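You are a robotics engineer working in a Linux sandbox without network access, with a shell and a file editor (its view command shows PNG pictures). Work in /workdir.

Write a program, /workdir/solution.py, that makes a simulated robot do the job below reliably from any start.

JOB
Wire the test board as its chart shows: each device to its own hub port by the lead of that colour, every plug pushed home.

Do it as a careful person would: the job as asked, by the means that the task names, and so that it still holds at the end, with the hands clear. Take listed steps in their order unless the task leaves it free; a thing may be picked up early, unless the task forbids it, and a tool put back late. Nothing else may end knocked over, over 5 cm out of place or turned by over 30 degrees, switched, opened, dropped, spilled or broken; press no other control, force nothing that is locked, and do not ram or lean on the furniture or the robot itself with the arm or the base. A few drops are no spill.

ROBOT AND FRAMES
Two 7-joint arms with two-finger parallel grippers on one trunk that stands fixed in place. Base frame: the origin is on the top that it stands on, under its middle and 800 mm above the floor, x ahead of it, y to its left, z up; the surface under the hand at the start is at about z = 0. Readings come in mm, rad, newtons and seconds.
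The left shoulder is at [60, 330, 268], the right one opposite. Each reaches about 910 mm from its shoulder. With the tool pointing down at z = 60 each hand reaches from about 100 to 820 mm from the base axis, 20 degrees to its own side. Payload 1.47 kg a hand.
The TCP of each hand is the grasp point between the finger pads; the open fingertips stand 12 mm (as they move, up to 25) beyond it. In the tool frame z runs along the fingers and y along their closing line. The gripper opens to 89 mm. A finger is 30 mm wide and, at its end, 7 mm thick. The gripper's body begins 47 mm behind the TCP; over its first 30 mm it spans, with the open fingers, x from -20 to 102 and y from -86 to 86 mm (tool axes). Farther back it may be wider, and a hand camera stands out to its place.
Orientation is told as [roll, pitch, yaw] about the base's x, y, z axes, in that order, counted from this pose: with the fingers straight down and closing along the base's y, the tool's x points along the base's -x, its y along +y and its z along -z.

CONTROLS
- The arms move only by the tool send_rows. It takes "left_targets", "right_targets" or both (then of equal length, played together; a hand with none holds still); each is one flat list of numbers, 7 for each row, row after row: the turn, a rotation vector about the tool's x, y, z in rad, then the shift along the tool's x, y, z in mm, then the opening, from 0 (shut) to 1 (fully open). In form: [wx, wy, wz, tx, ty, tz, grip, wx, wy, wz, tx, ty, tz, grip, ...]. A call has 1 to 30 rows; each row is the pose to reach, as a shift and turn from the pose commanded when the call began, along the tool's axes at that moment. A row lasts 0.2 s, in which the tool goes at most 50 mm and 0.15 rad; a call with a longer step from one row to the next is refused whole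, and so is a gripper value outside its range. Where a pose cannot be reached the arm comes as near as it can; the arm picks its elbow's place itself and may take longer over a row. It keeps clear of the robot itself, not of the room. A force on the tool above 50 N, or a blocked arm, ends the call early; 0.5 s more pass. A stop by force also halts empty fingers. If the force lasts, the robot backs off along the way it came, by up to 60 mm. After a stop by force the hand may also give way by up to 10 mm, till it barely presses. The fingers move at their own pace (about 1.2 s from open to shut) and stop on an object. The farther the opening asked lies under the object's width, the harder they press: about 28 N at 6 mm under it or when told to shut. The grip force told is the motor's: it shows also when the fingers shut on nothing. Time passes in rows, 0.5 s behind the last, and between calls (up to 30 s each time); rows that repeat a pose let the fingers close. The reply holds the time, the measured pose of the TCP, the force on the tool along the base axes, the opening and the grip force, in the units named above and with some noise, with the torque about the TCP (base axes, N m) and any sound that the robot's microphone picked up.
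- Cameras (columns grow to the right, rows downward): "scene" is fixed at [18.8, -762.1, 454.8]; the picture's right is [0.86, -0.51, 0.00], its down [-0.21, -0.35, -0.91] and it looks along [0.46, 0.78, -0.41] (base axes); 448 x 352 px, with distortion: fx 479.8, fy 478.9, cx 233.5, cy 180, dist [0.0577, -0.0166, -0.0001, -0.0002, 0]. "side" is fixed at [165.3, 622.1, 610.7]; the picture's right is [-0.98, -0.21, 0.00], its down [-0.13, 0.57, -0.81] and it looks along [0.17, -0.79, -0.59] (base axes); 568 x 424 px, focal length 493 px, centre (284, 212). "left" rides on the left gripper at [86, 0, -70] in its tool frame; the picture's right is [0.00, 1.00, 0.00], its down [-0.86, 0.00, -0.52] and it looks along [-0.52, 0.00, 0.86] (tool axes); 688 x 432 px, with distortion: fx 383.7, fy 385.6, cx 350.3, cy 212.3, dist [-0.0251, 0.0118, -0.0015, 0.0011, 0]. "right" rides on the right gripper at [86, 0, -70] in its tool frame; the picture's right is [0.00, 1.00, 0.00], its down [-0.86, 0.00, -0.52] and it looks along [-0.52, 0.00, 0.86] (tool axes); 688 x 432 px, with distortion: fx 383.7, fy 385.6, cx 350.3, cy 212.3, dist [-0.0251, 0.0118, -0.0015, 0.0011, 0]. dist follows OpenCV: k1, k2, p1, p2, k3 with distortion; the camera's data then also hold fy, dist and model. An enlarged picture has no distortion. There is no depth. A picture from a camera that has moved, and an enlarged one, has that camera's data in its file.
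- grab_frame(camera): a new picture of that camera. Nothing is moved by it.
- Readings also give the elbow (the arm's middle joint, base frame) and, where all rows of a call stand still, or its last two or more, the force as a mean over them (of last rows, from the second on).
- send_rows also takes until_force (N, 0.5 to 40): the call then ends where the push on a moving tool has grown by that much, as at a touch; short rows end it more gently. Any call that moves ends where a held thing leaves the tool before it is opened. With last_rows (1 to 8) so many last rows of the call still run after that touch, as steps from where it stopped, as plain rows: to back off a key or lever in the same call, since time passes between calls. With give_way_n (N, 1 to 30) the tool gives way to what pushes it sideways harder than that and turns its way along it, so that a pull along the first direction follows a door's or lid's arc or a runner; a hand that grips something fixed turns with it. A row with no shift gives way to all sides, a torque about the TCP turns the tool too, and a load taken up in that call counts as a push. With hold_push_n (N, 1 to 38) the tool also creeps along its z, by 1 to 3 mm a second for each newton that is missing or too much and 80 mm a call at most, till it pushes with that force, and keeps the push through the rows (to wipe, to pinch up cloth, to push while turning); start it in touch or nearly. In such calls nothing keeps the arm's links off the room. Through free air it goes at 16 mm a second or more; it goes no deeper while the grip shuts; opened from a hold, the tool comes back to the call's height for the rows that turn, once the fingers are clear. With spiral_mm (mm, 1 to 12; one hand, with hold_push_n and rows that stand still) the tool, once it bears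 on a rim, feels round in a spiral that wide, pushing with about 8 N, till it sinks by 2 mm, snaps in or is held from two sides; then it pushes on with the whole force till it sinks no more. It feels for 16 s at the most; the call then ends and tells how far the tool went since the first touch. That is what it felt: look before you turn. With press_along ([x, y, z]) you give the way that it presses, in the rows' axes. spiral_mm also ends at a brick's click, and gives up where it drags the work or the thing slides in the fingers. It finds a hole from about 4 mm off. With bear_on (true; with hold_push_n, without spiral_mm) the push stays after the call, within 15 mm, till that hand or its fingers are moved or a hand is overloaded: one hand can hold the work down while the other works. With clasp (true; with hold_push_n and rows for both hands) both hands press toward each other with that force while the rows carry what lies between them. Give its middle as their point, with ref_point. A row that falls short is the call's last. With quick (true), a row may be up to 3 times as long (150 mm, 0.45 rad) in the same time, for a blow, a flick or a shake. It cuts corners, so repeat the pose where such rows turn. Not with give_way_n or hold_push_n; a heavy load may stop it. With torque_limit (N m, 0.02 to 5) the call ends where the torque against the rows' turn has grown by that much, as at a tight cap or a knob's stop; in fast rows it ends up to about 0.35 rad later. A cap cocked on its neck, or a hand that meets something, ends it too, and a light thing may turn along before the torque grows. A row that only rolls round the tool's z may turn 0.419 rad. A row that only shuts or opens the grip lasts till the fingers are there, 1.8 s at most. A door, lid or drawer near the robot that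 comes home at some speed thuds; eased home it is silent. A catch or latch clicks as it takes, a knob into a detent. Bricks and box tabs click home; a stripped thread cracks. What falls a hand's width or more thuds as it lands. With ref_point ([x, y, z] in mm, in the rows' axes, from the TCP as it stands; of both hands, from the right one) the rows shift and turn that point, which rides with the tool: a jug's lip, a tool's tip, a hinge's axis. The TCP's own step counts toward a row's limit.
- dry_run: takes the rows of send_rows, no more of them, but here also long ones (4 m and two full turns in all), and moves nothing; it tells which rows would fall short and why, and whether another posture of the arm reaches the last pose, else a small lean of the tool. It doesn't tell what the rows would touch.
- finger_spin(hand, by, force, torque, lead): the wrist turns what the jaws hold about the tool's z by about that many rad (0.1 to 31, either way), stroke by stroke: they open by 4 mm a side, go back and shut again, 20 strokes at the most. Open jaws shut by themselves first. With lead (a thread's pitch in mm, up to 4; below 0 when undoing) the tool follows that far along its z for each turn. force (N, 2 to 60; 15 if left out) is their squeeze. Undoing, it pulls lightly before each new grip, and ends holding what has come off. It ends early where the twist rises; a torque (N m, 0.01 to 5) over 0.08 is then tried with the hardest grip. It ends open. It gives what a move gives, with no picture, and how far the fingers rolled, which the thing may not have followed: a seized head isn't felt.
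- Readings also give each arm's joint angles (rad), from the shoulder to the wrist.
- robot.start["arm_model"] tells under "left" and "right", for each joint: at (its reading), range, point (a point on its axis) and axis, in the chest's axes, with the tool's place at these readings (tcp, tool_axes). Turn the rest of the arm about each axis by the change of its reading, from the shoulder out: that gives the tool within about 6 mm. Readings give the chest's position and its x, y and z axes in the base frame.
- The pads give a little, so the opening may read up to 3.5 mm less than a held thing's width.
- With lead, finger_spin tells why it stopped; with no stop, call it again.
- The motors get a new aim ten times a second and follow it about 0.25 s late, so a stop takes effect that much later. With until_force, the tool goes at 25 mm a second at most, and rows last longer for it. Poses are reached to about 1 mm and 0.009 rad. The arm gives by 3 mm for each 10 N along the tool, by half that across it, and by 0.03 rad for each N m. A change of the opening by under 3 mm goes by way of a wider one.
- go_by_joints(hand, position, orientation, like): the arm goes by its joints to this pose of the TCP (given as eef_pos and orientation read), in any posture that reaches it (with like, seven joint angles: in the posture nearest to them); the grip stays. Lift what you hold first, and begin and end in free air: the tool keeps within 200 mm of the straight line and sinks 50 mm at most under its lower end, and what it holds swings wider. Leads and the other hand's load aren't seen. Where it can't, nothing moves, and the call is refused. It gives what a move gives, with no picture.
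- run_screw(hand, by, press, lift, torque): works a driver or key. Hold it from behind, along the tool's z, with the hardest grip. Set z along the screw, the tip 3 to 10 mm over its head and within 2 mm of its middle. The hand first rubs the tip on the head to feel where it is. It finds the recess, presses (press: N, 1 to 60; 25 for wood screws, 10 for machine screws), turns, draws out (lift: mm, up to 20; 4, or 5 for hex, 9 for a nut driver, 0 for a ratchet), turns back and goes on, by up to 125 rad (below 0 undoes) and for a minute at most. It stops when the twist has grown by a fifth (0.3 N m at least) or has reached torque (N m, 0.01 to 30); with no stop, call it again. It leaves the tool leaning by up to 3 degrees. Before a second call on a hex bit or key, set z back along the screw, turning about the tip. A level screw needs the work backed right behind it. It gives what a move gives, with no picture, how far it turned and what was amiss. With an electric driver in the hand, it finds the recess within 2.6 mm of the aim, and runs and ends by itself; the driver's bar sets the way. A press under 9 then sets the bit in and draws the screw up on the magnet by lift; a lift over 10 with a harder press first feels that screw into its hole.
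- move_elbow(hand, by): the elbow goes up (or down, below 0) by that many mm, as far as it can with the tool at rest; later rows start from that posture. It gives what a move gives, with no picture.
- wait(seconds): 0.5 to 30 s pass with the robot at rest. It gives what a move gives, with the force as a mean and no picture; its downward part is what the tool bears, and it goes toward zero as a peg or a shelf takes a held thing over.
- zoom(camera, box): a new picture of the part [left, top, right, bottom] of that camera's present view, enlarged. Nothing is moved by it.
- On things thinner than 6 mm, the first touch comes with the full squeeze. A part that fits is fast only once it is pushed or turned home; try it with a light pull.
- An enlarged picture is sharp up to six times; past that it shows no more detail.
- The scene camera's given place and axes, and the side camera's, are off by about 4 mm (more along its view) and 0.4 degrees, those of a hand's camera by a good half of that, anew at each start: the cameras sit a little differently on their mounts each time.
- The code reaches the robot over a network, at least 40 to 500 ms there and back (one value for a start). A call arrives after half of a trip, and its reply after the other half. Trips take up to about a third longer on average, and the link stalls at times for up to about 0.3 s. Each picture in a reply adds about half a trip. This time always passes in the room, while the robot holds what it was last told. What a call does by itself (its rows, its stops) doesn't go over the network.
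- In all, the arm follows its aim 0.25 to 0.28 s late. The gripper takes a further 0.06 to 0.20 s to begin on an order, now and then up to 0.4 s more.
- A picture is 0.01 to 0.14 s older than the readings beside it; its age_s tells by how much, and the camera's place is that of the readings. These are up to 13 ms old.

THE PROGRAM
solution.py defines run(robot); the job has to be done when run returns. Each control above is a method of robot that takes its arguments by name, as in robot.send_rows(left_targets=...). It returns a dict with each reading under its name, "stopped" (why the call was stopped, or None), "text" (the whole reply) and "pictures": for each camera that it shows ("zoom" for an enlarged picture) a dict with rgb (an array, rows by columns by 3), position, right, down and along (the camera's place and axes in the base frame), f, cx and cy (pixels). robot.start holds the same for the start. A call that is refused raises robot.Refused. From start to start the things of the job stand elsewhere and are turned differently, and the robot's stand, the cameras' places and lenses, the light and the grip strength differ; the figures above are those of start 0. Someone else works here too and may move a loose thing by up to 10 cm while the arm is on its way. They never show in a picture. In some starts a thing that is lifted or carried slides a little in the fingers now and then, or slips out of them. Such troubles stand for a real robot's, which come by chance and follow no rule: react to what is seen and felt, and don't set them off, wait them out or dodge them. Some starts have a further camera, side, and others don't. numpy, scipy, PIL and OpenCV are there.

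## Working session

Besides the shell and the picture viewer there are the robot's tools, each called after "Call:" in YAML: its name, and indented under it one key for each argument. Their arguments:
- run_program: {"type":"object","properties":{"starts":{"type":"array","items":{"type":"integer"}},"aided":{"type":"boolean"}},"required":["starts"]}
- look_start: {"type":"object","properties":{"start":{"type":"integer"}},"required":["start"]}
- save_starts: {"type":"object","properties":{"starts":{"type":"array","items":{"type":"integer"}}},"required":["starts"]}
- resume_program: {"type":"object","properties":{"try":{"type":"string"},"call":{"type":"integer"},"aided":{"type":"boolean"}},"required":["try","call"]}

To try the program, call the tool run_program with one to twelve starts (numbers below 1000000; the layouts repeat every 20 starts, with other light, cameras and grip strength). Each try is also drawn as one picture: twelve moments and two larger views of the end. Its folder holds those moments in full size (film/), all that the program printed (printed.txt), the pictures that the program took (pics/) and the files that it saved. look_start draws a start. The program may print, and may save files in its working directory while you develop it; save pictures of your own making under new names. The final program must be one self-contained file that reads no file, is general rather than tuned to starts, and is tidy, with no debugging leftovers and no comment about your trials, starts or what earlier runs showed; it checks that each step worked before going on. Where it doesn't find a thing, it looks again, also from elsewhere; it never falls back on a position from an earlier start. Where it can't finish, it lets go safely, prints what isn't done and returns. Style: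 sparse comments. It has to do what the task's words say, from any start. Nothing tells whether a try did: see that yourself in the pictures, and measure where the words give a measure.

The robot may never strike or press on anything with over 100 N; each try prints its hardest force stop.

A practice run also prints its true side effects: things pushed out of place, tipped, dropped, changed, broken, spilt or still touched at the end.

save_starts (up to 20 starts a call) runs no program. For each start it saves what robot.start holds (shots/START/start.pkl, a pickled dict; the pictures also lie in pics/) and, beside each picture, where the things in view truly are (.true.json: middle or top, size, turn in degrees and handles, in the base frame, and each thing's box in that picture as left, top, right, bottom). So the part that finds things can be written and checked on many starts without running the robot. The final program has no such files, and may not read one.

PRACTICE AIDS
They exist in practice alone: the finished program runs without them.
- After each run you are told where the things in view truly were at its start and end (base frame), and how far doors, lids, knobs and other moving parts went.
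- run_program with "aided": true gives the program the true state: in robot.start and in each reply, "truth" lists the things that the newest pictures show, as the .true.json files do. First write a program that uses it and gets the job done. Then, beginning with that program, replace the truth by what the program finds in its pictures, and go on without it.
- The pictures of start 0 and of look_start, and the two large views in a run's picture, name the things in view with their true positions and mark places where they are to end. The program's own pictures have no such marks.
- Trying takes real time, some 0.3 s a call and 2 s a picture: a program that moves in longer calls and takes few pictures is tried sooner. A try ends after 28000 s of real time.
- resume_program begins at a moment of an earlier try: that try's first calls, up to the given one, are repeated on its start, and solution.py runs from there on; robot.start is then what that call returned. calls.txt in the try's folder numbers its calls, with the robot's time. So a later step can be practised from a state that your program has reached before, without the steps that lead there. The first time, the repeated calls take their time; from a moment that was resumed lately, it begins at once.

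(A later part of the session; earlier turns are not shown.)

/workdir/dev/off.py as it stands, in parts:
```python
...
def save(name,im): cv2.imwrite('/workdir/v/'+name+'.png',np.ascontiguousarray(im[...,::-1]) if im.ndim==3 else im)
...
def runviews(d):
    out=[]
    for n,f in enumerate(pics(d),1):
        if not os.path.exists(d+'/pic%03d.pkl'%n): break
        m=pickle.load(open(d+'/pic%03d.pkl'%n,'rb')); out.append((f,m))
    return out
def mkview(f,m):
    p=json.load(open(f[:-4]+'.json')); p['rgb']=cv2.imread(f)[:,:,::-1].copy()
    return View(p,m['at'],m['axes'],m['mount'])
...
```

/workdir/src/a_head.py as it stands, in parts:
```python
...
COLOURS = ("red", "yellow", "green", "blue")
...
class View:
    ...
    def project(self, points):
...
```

View /workdir/v/a.png

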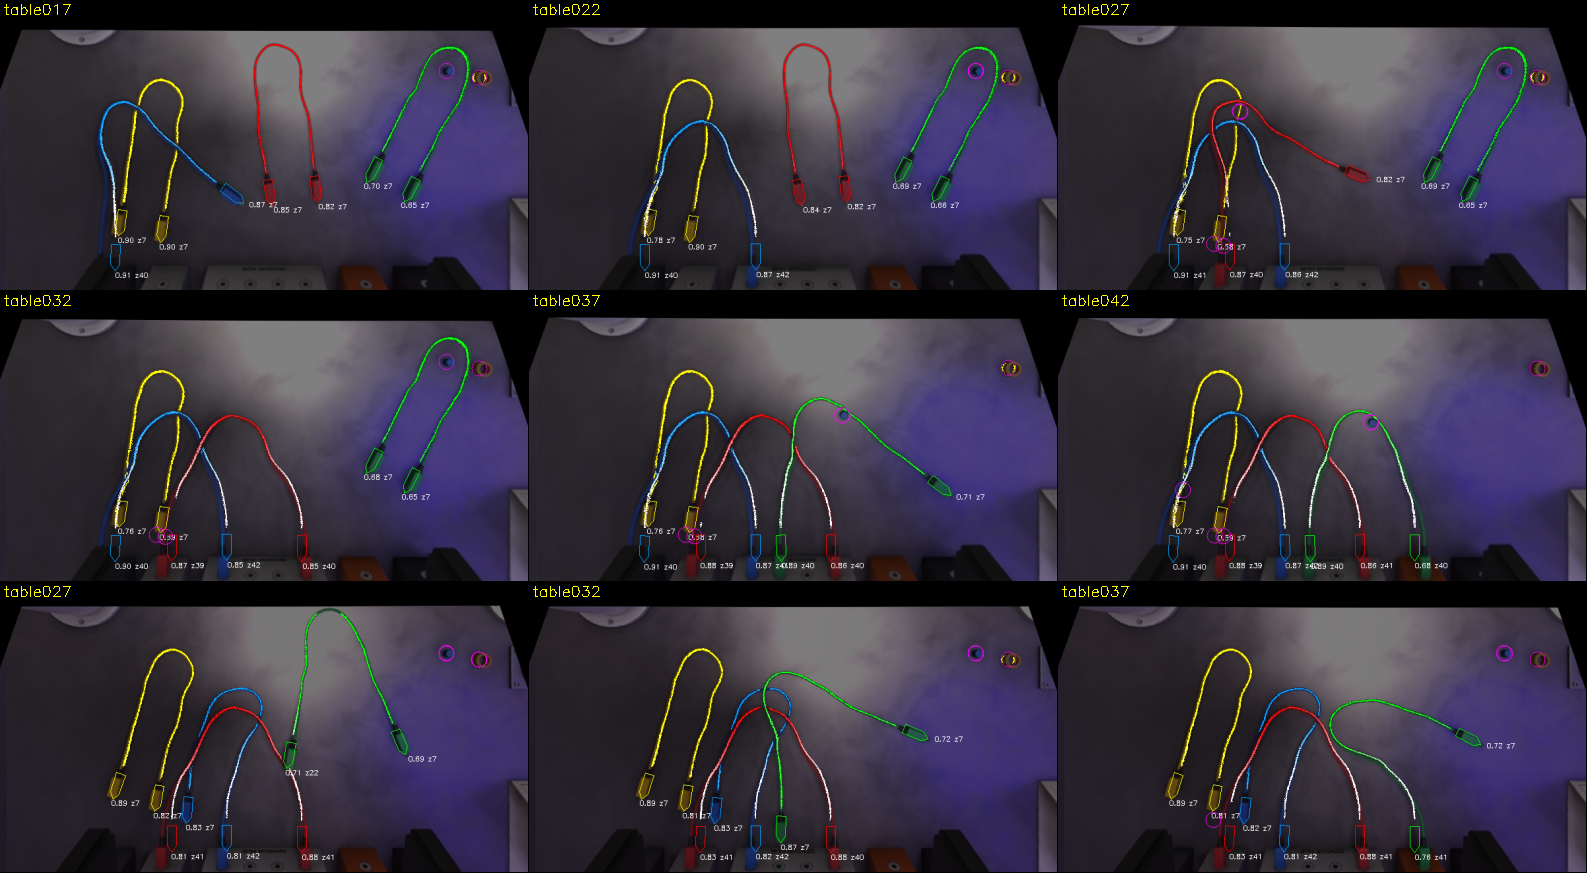

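```bash
cd /workdir; awk '/NEXT green 4/,/NEXT green 1/' runs/009_start20/log.txt | cut -c1-260 | head -24; echo; awk '/NEXT green 4/,/NEXT green 1/' runs/009_start12/log.txt | cut -c1-220 | head -24; grep -A25 "NEXT yellow 3" runs/009_start20/log.txt | head -12 | cut -c1-220
```

```text
NEXT green 4 peel [(0, array([308., 106.,   7.]))]
   mv 201.6 r [303.9 108.6 125. ] rpy [-0.   -0.   -0.47] err [-0.5  1.3  0.3] [ 2. -2. -1.] F [-0.1  0.   0.2] w 25.4  
   pic 33 None [ 3.06 -0.71 -1.81  2.01 -0.79  1.09 -1.06] cpu 31.4
close g 0.68 [-1  1  0] 1 -> g 0.92 [0 0 0] 1 0 -5.0 -0.47 25.0
   mv 203.0 r [304.3 108.3  80. ] rpy [-0.   -0.   -0.48] err [ 0.3 -1.  -0.2] [ 2. -2. -1.] F [ 0.2 -1.2  0.1] w 25.4  
   mv 205.2 r [304.3 108.3  42.5] rpy [-0.   -0.   -0.48] err [ 0.1 -0.6 -1.2] [ 1. -1. -1.] F [ 0.  -0.5 -0.9] w 25.4 {'until_force': 5} 
   mv 206.4 r [304.3 108.3  30.5] rpy [-0.   -0.   -0.48] err [ 0.8 -0.4  0.8] [ 2. -2. -1.] F [-0.4  0.6  0.4] w 25.4 {'until_force': 5} 
   mv 207.6 r [304.7 108.1  30.9] rpy [-0.    0.01 -0.48] err [ 0.4 -0.3  0.2] [ 1.  8. -1.] F [-0.9  0.6  0.3] w 14.1  
   mv 209.6 r [235.7 131.7 340.5] rpy [ 0.    0.   -0.48] err [  42.6   -9.5 -232.6] [-2. -0. 40.] F [0.4 0.8 0.3] w 14.1  ['right hand out of reach, approached as far as the arm can: row 7 (row 7: joint 1 at its end (1 is at the shoul']
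carried peel False
   mv 215.8 r [410.4 -79.2  64.2] rpy [ 0.    0.   -0.01] err [-1.  -1.2 -0.2] [-4. -0.  5.] F [ 0.2 -0.2  0. ] w 14.1  
   mv 217.2 r [416.4 -79.2  64.2] rpy [ 0.   -0.   -0.01] err [-0.6 -0.3 -0.4] [-2. -2.  2.] F [ 0.4 -0.2 -0.7] w 14.1  
   pic 34 None [ 2.38 -1.34 -1.54  2.25 -1.38  1.45 -1.66] cpu 31.5
   mv 220.8 r [442.4 -79.2  64.2] rpy [-0.    0.02  0.  ] err [-7.2  0.  -0.8] [ 3. 16. -5.] F [-14.6  -1.5   1.7] w 14.1 {'until_force': 25} ['heard: snap']
seated 4 True [ 0.81  0.02 -0.76]
   mv 222.2 r [435.2 -79.2  63.4] rpy [-0.    0.02  0.  ] err [ 0.1 -0.1  0. ] [ 0.  1. -0.] F [ 0.  -0.6  0.9] w 24.0  
   mv 223.8 r [429.3 -79.2 133.4] rpy [ 0.   -0.02 -0.01] err [ 5.5 -0.7  1.3] [ -2. -16.   7.] F [-0.1 -0.7  0.7] w 24.0  
   mv 226.2 r [ 279.3 -230.2  370. ] rpy [ 0.    0.26 -0.  ] err [ 0.1 -1.5 -1.6] [ -5. -10.   2.] F [ 0.7  0.4 -0.2] w 88.9  
   pic 35 None [ 2.   -1.24 -0.72  2.07 -0.49  2.12 -1.71] cpu 31.6
   mv 228.2 r [219.4 -60.1 370. ] rpy [-0.    0.15  0.  ] err [-0.3  1.5 -0.1] [ 3. -0. -2.] F [ 0.6 -0.1  0.3] w 88.9  
   pic 36 None [ 2.29 -0.88 -0.79  2.04 -0.44  1.77 -1.52] cpu 31.6
   mv 230.7 r [279.5 109.8 370. ] rpy [0.   0.27 0.  ] err [ 3.2  0.9 -0.8] [ 1. -1. -2.] F [-0.4 -0.2  0.4] w 88.9  
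   pic 37 None [ 1.64  0.26 -0.79  1.38  0.39  1.75 -2.26] cpu 31.7
seat? red 2 0.86 [-0.99  0.13  0.12]

NEXT green 4 peel [(0, array([311., -21.,  22.]))]
   mv 156.1 r [306.4 -20.3 125. ] rpy [-0.   -0.   -0.18] err [0.5 1.7 3. ] [ 2. -3.  1.] F [0.9 0.3 0.2] w 24.7  
   pic 28 None [-0.06 -0.15  0.95  2.45  0.17  0.79 -2.19] cpu 26.1
close g 0.71 [-1  0 -2] -0 -> g 0.90 [ 1  0 -2] -2 0 -5.0 -0.18 25.0
   mv 157.2 r [308.1 -20.4  80. ] rpy [-0.01  0.   -0.21] err [1.6 1.7 1. ] [ 7. -0. -6.] F [-0.8 -0.5 -0.2] w 24.7  
   mv 159.0 r [308.1 -20.4  57.3] rpy [-0.    0.   -0.21] err [ 0.8 -0.4 -0.7] [-2.  2.  0.] F [-0.2  0.2  0.3] w 24.7 {'until_force': 5} 
   mv 160.2 r [308.1 -20.4  45.3] rpy [-0.    0.   -0.21] err [-0.6 -0.5 -0.6] [ 2.  2. -3.] F [ 0.  -0.6  0.2] w 24.7 {'until_force': 5} 
   mv 161.3 r [307.8 -20.6  45. ] rpy [-0.    0.   -0.21] err [-0.3 -0.2 -0.3] [ 1.  1. -1.] F [ 0.1 -0.9 -0.4] w 14.1  
   mv 167.9 r [235.9  -9.5 349. ] rpy [ 0.  -0.  -0.2] err [-1.8 -1.4 -0.8] [-1. -2.  4.] F [ 0.8 -0.4 -0.8] w 14.1  
   mv 171.7 r [393.8 -78.6 230. ] rpy [ 0.   -0.01 -0.  ] err [-1.5 -1.5  2.2] [-2. -5.  2.] F [-0.3 -0.8 -0.2] w 14.1  
carried peel True
   mv 175.9 r [409.8 -78.6  63.6] rpy [ 0. -0. -0.] err [-0.2 -0.5 -1. ] [-2. -3.  2.] F [-0.4  0.3  0.5] w 14.1  
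   mv 177.3 r [415.8 -78.7  63.6] rpy [ 0.   -0.01 -0.  ] err [ 0.6 -0.4  0.3] [-1. -4.  1.] F [-0.1  0.5  0.3] w 14.1  
   pic 29 None [ 0.06  0.2   0.55  2.37 -0.18  0.61 -2.39] cpu 26.2
   mv 180.7 r [441.8 -78.7  63.6] rpy [-0.01  0.03  0.01] err [-13.1   0.   -5.3] [ 9. 30. -9.] F [-22.6  -0.7   1.1] w 14.1 {'until_force': 25} 
seated 4 False [-5.09 -0.01 -5.27]
   mv 182.5 r [428.7 -78.7  58.3] rpy [-0.01  0.03  0.01] err [-0.3  0.  -0.2] [ 0.  0. -0.] F [-0.1  0.5  1. ] w 24.2  
   mv 184.1 r [422.6 -78.7 128.2] rpy [ 0.01 -0.03 -0.01] err [10.8 -0.8  5.3] [-10. -28.  10.] F [-0.5 -0.2  0.8] w 24.2  
   mv 186.5 r [ 278.5 -229.2  370. ] rpy [-0.    0.27  0.  ] err [-0.1  0.9 -0.6] [ 2. -3. -2.] F [-0.6 -0.1 -0.4] w 88.7  
   pic 30 None [ 0.   -0.59  0.23  2.12  0.18  1.86 -2.94] cpu 26.2
   mv 188.2 r [218.8 -59.1 370. ] rpy [ 0.    0.15 -0.  ] err [ 0.9 -0.2  1.4] [-0.  5.  0.] F [ 0.8 -0.6 -0.1] w 88.7  
   pic 31 None [ 0.07 -0.6   0.59  2.04  0.41  1.75 -2.54] cpu 26.3
   mv 190.2 r [279.1 110.8 370. ] rpy [ 0.    0.27 -0.  ] err [ 1.7  0.  -0.3] [-1.  2.  2.] F [-0.4  0.2 -0.1] w 88.7  
   pic 32 None [ 0.2   0.3   0.98  1.4   0.    1.68 -1.97] cpu 26.3
NEXT yellow 3 hang [(326, array([ 387., -276.,    7.])), (0, array([ 397., -214.,    7.]))]
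   mv 271.5 r [ 391.7 -213.   125. ] rpy [ 0.   -0.   -0.15] err [ 2.  -1.7  1.2] [-2. -2. -0.] F [0.  0.8 0.4] w 24.6  
   pic 43 None [ 0.82 -0.27 -0.5   2.61 -0.18  0.78 -2.52] cpu 38.0
close y 0.69 [ 0 -1  0] -1 -> y 0.93 [0 0 0] -0 0 -5.0 -0.15 25.0
   mv 272.7 r [ 391.6 -212.5   80. ] rpy [-0.01  0.   -0.14] err [ 0.2 -1.1  1.1] [7. 0. 0.] F [0.2 0.  0.4] w 24.6  
   mv 275.0 r [ 391.6 -212.5   42.5] rpy [-0.01 -0.   -0.14] err [ 0.5  0.7 11.7] [ 1. -2. -2.] F [-1.6 -0.2  2.5] w 24.6 {'until_force': 5} ['stopped in row 8 (right hand): the force on the tool changed by as much as wa
   mv 276.4 r [ 391.6 -212.5   30.5] rpy [ 0.   -0.01 -0.14] err [ 1.   1.8 18.1] [-0. -7. -4.] F [-1.5 -0.1  4. ] w 24.9 {'until_force': 5} ['stopped in row 4 (right hand): the force on the tool changed by as much as wa
   mv 277.4 r [ 391.7 -213.   125. ] rpy [-0.   -0.   -0.14] err [-1.8  0.4  0.9] [ 2.  5. -0.] F [ 0.6 -0.4  0.1] w 24.3  
   mv 279.4 r [ 279.3 -230.2  370. ] rpy [ 0.    0.27 -0.01] err [ 2.7  1.3 -1. ] [-2. -0.  6.] F [0.1 0.  0.3] w 88.9  
   pic 44 None [ 0.84 -0.61 -0.34  2.12 -0.04  1.83 -2.56] cpu 38.1
   mv 281.4 r [219.4 -60.1 370. ] rpy [ 0.    0.16 -0.  ] err [-0.1  0.6  0.3] [-0.  7.  2.] F [-0.4 -0.2  0.2] w 88.9  
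   pic 45 None [ 0.96 -0.47 -0.02  2.07  0.12  1.63 -2.19] cpu 38.2
```

```bash
cd /workdir; python3 - <<'E'
import re,glob,numpy as np
for d in sorted(glob.glob('runs/009_*')):
    J=[[float(x) for x in re.search(r'\[(.*)\]',l).group(1).split()] for l in open(d+'/log.txt') if l.startswith('   pic')]
    J=np.array(J); print(d[-7:],' '.join('%.1f'%j for j in J[10:,0]))
    print('   min',J.min(0),'max',J.max(0))
E
grep -h "fall short\|out of reach" runs/009_*/log.txt | cut -c1-250; awk '/NEXT blue 5/,/NEXT red 6/' runs/009_start38/log.txt | cut -c1-200 | head -16; python3 - <<'E'
import cv2,numpy as np,glob
exec(open('/workdir/dev/off.py').read())
ims=[]
for d,n in (('009_start0',46),('009_start12',46),('009_start58',46)):
    V=runviews('/workdir/runs/'+d)
    for k in range(n-3,n):
        f,m=V[k]
        if 'right' not in f: continue
        v=mkview(f,m); t=[t for t in m['truth'] if t['name']=='yellow plug' and t['centre'][2]<10]
        if not t: continue
        c=v.project(np.array(t[0]['centre'])+[0,0,6]).astype(int)
        if not(30<c[0]<658 and 30<c[1]<400): continue
        print(d,k,c,v.rgb[c[1]-1:c[1]+2,c[0]-1:c[0]+2].mean((0,1)),'table',v.rgb[c[1]-30:c[1]-25,c[0]-2:c[0]+2].mean((0,1)))
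E
```

```text
_start0 1.6 1.5 1.6 1.5 1.3 1.4 1.4 1.4 2.0 1.3 1.4 1.4 -0.6 -0.5 -0.0 -0.8 -1.1 -0.1 -0.8 -1.2 -0.9 -0.0 0.0 -0.1 -0.0 -0.9 -1.2 -1.5 -0.6 -0.0 -0.8 -1.1 -1.1 -0.8 -0.0 -0.0 -0.9 -1.1
   min [-1.47 -0.91 -1.71  1.38 -1.32  0.57 -2.84] max [ 2.04  1.53  2.43  2.85  0.35  2.15 -0.99]
start12 1.6 1.4 1.8 1.6 1.4 1.5 1.5 1.4 1.8 1.2 1.4 1.3 -0.1 -0.1 0.1 -0.1 0.0 -0.1 0.1 0.0 0.1 0.2 -0.1 0.2 0.2 0.0 0.0 -0.1 0.2 0.4 0.3 0.2 0.2 0.3 0.4 0.4 0.3 0.2
   min [-0.15 -0.9  -1.39  1.39 -1.22  0.56 -2.96] max [ 1.75  0.59  1.16  2.85  0.47  1.9  -1.12]
start18 1.6 1.4 1.8 2.5 1.4 1.6 1.5 1.5 1.9 1.4 1.5 1.4 -0.6 -0.4 -0.1 -0.9 -1.2 -0.2 -0.8 -1.3 -1.0 0.0 -0.0 0.0 -0.0 -1.1 -1.3 -1.7 -0.6 -0.0 -0.9 -1.2 0.4 0.1 -0.0 -0.7 -1.0 -1.4 -1.4 -1.2 -0.9 -0.0
   min [-1.71 -0.91 -1.99  1.26 -1.5   0.63 -2.63] max [ 2.5   1.66  2.44  2.85  0.34  2.19 -1.12]
start20 1.6 1.5 1.3 1.6 1.4 1.6 1.5 1.8 2.4 1.4 1.6 1.5 1.6 2.0 1.3 1.4 1.4 2.4 2.9 3.1 2.2 2.0 3.1 2.4 2.0 2.3 1.6 1.2 1.0 1.0 1.0 0.9 0.8 0.8 1.0 1.0 1.0 1.0 0.9
   min [ 0.82 -1.34 -2.08  1.37 -1.38  0.57 -3.06] max [ 3.06  0.46  0.04  2.86  0.39  2.12 -1.06]
start32 1.7 1.5 1.7 1.6 1.5 1.7 1.7 1.9 2.4 1.5 1.6 1.6 1.5 2.0 1.4 1.5 1.5 -0.1 -0.0 0.1 -0.0 0.0 0.3 0.1 0.0 0.1 0.2 0.1 0.3 0.2 0.1 0.0 0.0 0.1 0.2 0.2 0.0 -0.0
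   min [-0.12 -1.03 -1.89  1.37 -1.3   0.61 -2.98] max [ 2.4   0.56  1.08  2.85  0.45  1.92 -1.14]
start38 1.7 1.7 1.5 1.6 1.3 1.4 1.4 1.9 2.4 1.5 1.7 1.6 1.6 1.9 1.5 1.6 1.5 0.8 0.8 0.9 0.9 0.8 0.9 0.8 0.7 0.8 0.8 0.6 0.6 0.6 0.6 0.5 0.5 0.6 0.7 0.7 0.6 0.5
   min [ 0.47 -0.91 -1.85  1.37 -1.24  0.61 -3.06] max [ 2.37  0.47  0.48  2.85  0.41  1.92 -1.13]
start40 1.7 1.7 1.7 1.9 1.4 1.6 1.5 2.5 2.9 3.1 2.3 2.0 2.2 2.2 1.9 2.1 1.7 1.8 2.6 1.4 1.6 1.6 0.9 0.8 0.8 0.8 0.7 0.6 0.8 0.9 0.9 0.8 0.8 0.9 0.9 0.9 0.9 0.8
   min [ 0.6  -1.22 -2.05  1.38 -1.25  0.64 -3.04] max [ 3.06  0.46  0.2   2.85  0.39  2.1  -1.13]
start52 1.8 1.6 3.0 1.9 1.8 2.0 1.9 -0.1 -0.1 0.1 -0.0 0.0 0.1 0.0 0.0 0.1 0.2 0.1 0.1 -0.0 0.1 0.2 0.1 0.2 0.2 0.0 0.0 -0.1 0.2 0.4 0.3 0.2 0.2 0.3 0.5 0.5 0.3 0.2
   min [-0.05 -1.1  -1.99  1.37 -1.36  0.59 -2.96] max [ 3.    0.58  1.13  2.84  0.54  1.99 -1.2 ]
start58 1.6 1.4 1.6 1.9 1.4 1.6 1.5 -0.6 -0.4 -0.0 -1.0 -1.2 -1.0 -0.9 -1.2 -1.0 -0.0 -0.1 -0.7 -1.4 -1.2 -1.3 -2.0 -1.9 -1.7 -1.6 -1.7 -2.1 -0.5 -0.0 -1.1 -1.3 -1.3 -1.1 0.0 0.0 -1.1 -1.3
   min [-2.07 -0.91 -1.65  1.36 -1.31  0.72 -3.06] max [ 1.94  1.22  3.04  2.91  0.54  2.07 -1.14]
   mv 191.2 r [279.5 109.8 370. ] rpy [ 0.01  0.27 -0.  ] err [ 7.6 -4.3 -5.2] [-7. -5.  1.] F [ 0.1  0.5 -0.6] w 88.8  ['right hand out of reach, approached as far as the arm can: row 7 (row 7: joint 1 at its end (1 is at the shoul']
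   mv 209.6 r [235.7 131.7 340.5] rpy [ 0.    0.   -0.48] err [  42.6   -9.5 -232.6] [-2. -0. 40.] F [0.4 0.8 0.3] w 14.1  ['right hand out of reach, approached as far as the arm can: row 7 (row 7: joint 1 at its end (1 is at the shoul']
   mv 205.5 r [314.2 128.3  80. ] rpy [-0.02 -0.    0.98] err [-2.9  0.5 10.7] [16. -2.  8.] F [-0.1  0.3 -0.5] w 25.2  ['right hand out of reach, approached as far as the arm can: row 1 (row 1: joint 3, 7 at its end (1 is at the sh']
NEXT blue 5 low [(0, array([ 370., -134.,    9.]))]
   mv 92.3 r [ 367.  -137.8  125. ] rpy [0.   0.   0.99] err [0.3 3.2 1.5] [-2.  2. -1.] F [-0.4  0.  -0.3] w 25.2  
   pic 18 None [ 1.92 -0.73 -1.29  2.51 -0.83  1.06 -2.93] cpu 21.6
close b 0.78 [ 0  1 -1] 3 -> b 0.80 [ 0  0 -1] -0 0 -5.0 0.99 25.0
   mv 93.7 r [ 366.3 -138.1   80. ] rpy [-0.    0.    0.95] err [ 0.3 -0.6  2.8] [ 2. -0. -4.] F [ 0.1 -0.4  0.2] w 25.2  
   mv 96.1 r [ 366.3 -138.1   44.4] rpy [-0.    0.    0.94] err [ 1.3 -0.9 -1.1] [3. 0. 5.] F [ 0.4  0.1 -0.1] w 25.2 {'until_force': 5} 
   mv 97.3 r [ 366.3 -138.1   32.4] rpy [-0.   -0.    0.95] err [-0.3 -0.1 -1.2] [ 4. -2. -4.] F [ 0.4 -0.9  0. ] w 25.2 {'until_force': 5} 
   mv 98.6 r [ 366.2 -138.2   31.8] rpy [ 0.01 -0.01  0.95] err [-0.1 -0.  -0.5] [-7. -4. -2.] F [-0.1 -0.1  0.7] w 13.7  
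   mv 103.9 r [ 404.8 -116.2  100. ] rpy [-0. -0.  0.] err [-0.4  1.3  0.6] [ 4. -2. -3.] F [-0.3  0.3  0.8] w 13.7 {'until_force': 5} 
carried low True
   mv 105.5 r [ 410.8 -116.2   62.4] rpy [ 0.  0. -0.] err [-0.5  0.   0.1] [-3.  2.  4.] F [ 0.3 -0.8 -0.6] w 13.7  
   mv 107.0 r [ 416.8 -116.2   62.4] rpy [ 0.  0. -0.] err [1.  0.1 0.3] [-2.  2.  2.] F [-0.3 -0.2  0. ] w 13.7  
   pic 19 None [ 2.37 -0.46 -1.85  2.4  -0.69  0.73 -2.1 ] cpu 21.7
   mv 110.8 r [ 442.8 -116.2   62.4] rpy [-0.01  0.01  0.  ] err [-16.6  -0.2  -2.1] [ 9. 14. -2.] F [-3.1  0.1 -0.2] w 13.7 {'until_force': 25} ['stopped in row 13 (right hand): the force on the tool
seated 5 False [-8.61 -0.16 -2.13]
   mv 112.0 r [ 426.2 -116.4   60.3] rpy [-0.  0.  0.] err [0.7 0.1 1.6] [ -7. -14.   0.] F [-0.4  0.1  0.2] w 24.0  
009_start0 43 [452 221] [239.89 194.11 113.67] table [153.2  140.05 245.15]
009_start0 44 [582 230] [255.   236.22 164.67] table [159.5 132.6 254.9]
009_start12 43 [446 222] [254.33 212.33 116.89] table [186.5 163.6 249.8]
009_start12 44 [575 233] [230.22 185.78 118.22] table [130.8  103.3  230.85]
009_start58 43 [448 222] [254.67 212.89 119.11] table [191.15 159.1  242.5 ]
009_start58 44 [575 232] [255.   198.78 128.78] table [146.95 111.55 252.6 ]
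```

```bash
cd /workdir; cat > dev/t9.py <<'E'
exec(open('/workdir/dev/off.py').read())
rows=[]
for d in sorted(glob.glob('/workdir/runs/00[89]_*')):
    for f,m in runviews(d)[9:]:
        if 'right' not in f or 'zoom' in f or m['width']<80: continue
        v=mkview(f,m)
        if v.rgb.shape[:2]!=(432,688): continue
        bg=cv2.medianBlur(v.rgb,41).astype(float)
        for t in m['truth'] or []:
            if not t['name'].endswith(' plug'): continue
            c=v.project(np.array(t['centre'])+[1,0,7]).round().astype(int)
            if not(30<c[0]<658 and 30<c[1]<400): continue
            p=v.rgb[c[1]-1:c[1]+2,c[0]-1:c[0]+2].mean((0,1)); b=bg[c[1],c[0]]
            rows.append([COLOURS.index(t['name'].split()[0]),t['centre'][2],*p,*b])
R=np.array(rows); np.save('/workdir/v/col.npy',R)
im=np.full((520,1600,3),255,np.uint8)
C=[(255,0,0),(200,170,0),(0,170,0),(0,80,255)]
def ch(p): top=p.max(1)+15; return (p[:,0]-p[:,1])/top,(p[:,1]-p[:,2])/top
rg,gb=ch(R[:,2:5]); brg,bgb=ch(R[:,5:8])
for k,(X,Y) in enumerate(((bgb,gb),(bgb,rg),(rg,gb))):
    o=k*530+260
    for t in np.arange(-.8,.81,.2):
        cv2.line(im,(int(o+t*300),0),(int(o+t*300),519),(0,0,0) if abs(t)<.01 else (220,220,220)); cv2.line(im,(o-250,int(260-t*300)),(o+250,int(260-t*300)),(0,0,0) if abs(t)<.01 else (220,220,220))
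    for r,x,y in zip(R,X,Y): cv2.circle(im,(int(o+x*300),int(260-y*300)),2 if r[1]<20 else 0,C[int(r[0])],-1)
for x,y in zip(brg,bgb): cv2.circle(im,(int(1320+x*300),int(260-y*300)),1,(90,90,90),-1)
save('a',im)
E
python3 dev/t9.py
```

```text
(no output)
```

View /workdir/v/a.png

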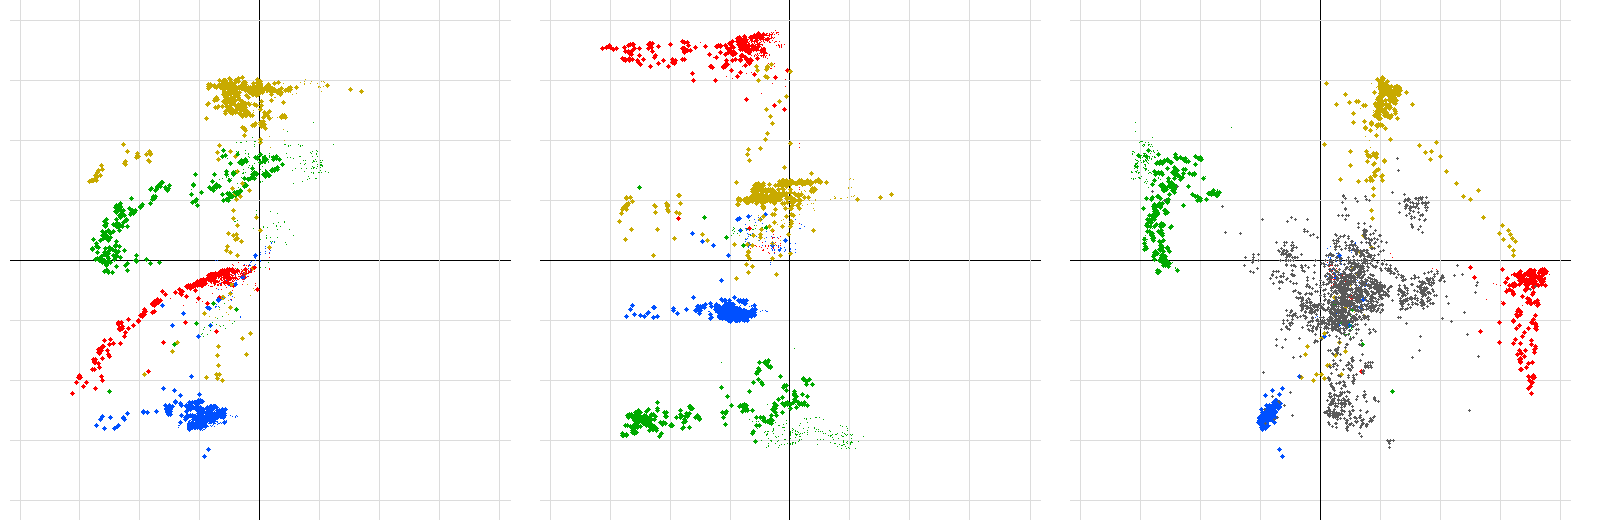

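```bash
cd /workdir; grep -c pop runs/009_*/log.txt; grep -h -o "heard: [a-z ,]*" runs/00[789]_*/log.txt | sort | uniq -c; python3 - <<'E'
import re,glob,numpy as np
np.set_printoptions(suppress=True,precision=2,linewidth=200)
S={};U=[]
for d in sorted(glob.glob('runs/009_*')):
    ok=set()
    for l in open(d+'/log.txt'):
        if l.startswith('seated') and 'True' in l: ok.add(int(l.split()[1]))
        if l.startswith('seat?'):
            p=l.replace('[',' ').replace(']',' ').split(); s=int(p[2]); v=[float(x) for x in p[3:7]]
            if s in ok: S.setdefault(s,[]).append(v)
            elif v[0]>0: U.append((d[-2:],s,v))
for s in sorted(S):
    a=np.array(S[s]); print(s,len(a),'mean',a.mean(0),'min',a.min(0),'max',a.max(0))
print(U[:12],len(U))
E
grep "seat? red 6" runs/009_start20/log.txt | tail -8; grep -n -B2 -A8 "spiral" dev/e[2-5].py | head -40
```

```text
runs/009_start0/log.txt:0
runs/009_start12/log.txt:0
runs/009_start18/log.txt:0
runs/009_start20/log.txt:0
runs/009_start32/log.txt:0
runs/009_start38/log.txt:0
runs/009_start40/log.txt:0
runs/009_start52/log.txt:0
runs/009_start58/log.txt:0
    119 heard: snap
0 2 mean [ 0.61 -0.16 -0.45 -0.56] min [ 0.6  -0.22 -0.51 -0.62] max [ 0.62 -0.1  -0.38 -0.5 ]
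1 33 mean [ 0.74 -0.94 -0.04  0.02] min [ 0.68 -1.62 -0.53 -2.  ] max [ 0.78 -0.25  0.39  1.  ]
2 54 mean [ 0.87 -0.68 -0.13  0.24] min [ 0.82 -1.87 -0.5  -0.88] max [0.91 0.13 0.25 1.62]
3 18 mean [ 0.87 -0.64 -0.2   1.15] min [ 0.73 -1.87 -0.75 -0.88] max [0.91 0.5  0.26 3.38]
4 37 mean [ 0.86 -1.   -0.06  0.72] min [ 0.72 -2.12 -0.38 -0.5 ] max [ 0.9  -0.1   0.37  1.88]
5 56 mean [ 0.84 -1.13 -0.08  1.35] min [ 0.71 -2.24 -0.5  -0.12] max [ 0.89 -0.13  0.37  2.5 ]
6 63 mean [ 0.85 -0.67 -0.19 -0.03] min [ 0.75 -3.13 -0.5  -2.38] max [0.91 0.13 0.38 1.  ]
7 25 mean [ 0.88  0.38 -0.55 -0.1 ] min [ 0.83 -0.62 -1.13 -0.75] max [ 0.91  0.88 -0.    1.  ]
[('12', 4, [0.85, -15.53, 0.68, -32.0]), ('38', 5, [0.78, -9.32, -3.35, -31.5]), ('38', 5, [0.79, -14.56, -4.69, -32.5]), ('38', 5, [0.79, -14.41, -4.64, -32.25]), ('38', 5, [0.78, -14.49, -4.8, -31.75]), ('38', 5, [0.77, -14.75, -4.98, -31.5]), ('38', 5, [0.77, -14.41, -4.64, -32.25]), ('38', 5, [0.78, -15.12, -4.9, -31.75])] 8
seat? red 6 -0.63 [ 52.     9.54 -38.  ]
seat? red 6 -0.63 [ 56.39   5.35 -38.  ]
seat? red 6 0.87 [-1.25  0.   -0.38]
seat? red 6 0.87 [-1.   -0.12 -1.12]
seat? red 6 0.88 [-1.12  0.   -1.12]
seat? red 6 0.88 [-0.88 -0.13 -1.12]
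seat? red 6 0.88 [-3.13 -0.14 -2.38]
seat? red 6 0.89 [-3.    0.   -2.12]
dev/e3.py-35-            a.move(hold=3)
dev/e3.py-36-        else:
dev/e3.py:37:            r=a.move(hold=3,hold_push_n=22,spiral_mm=4,press_along=[-1,0,0])
dev/e3.py-38-            a.move(hold=3)
dev/e3.py-39-        print(a.pose()[0])
dev/e3.py-40-        a.move(g=.27)
dev/e3.py-41-        a.move(a.p+[-3,0,0]); a.move(a.p+[0,0,70])
dev/e3.py-42-    a.move([270,-50,330],rot(0,.3,0),g=1,quiet=True)
dev/e3.py-43-    a.snap()
```

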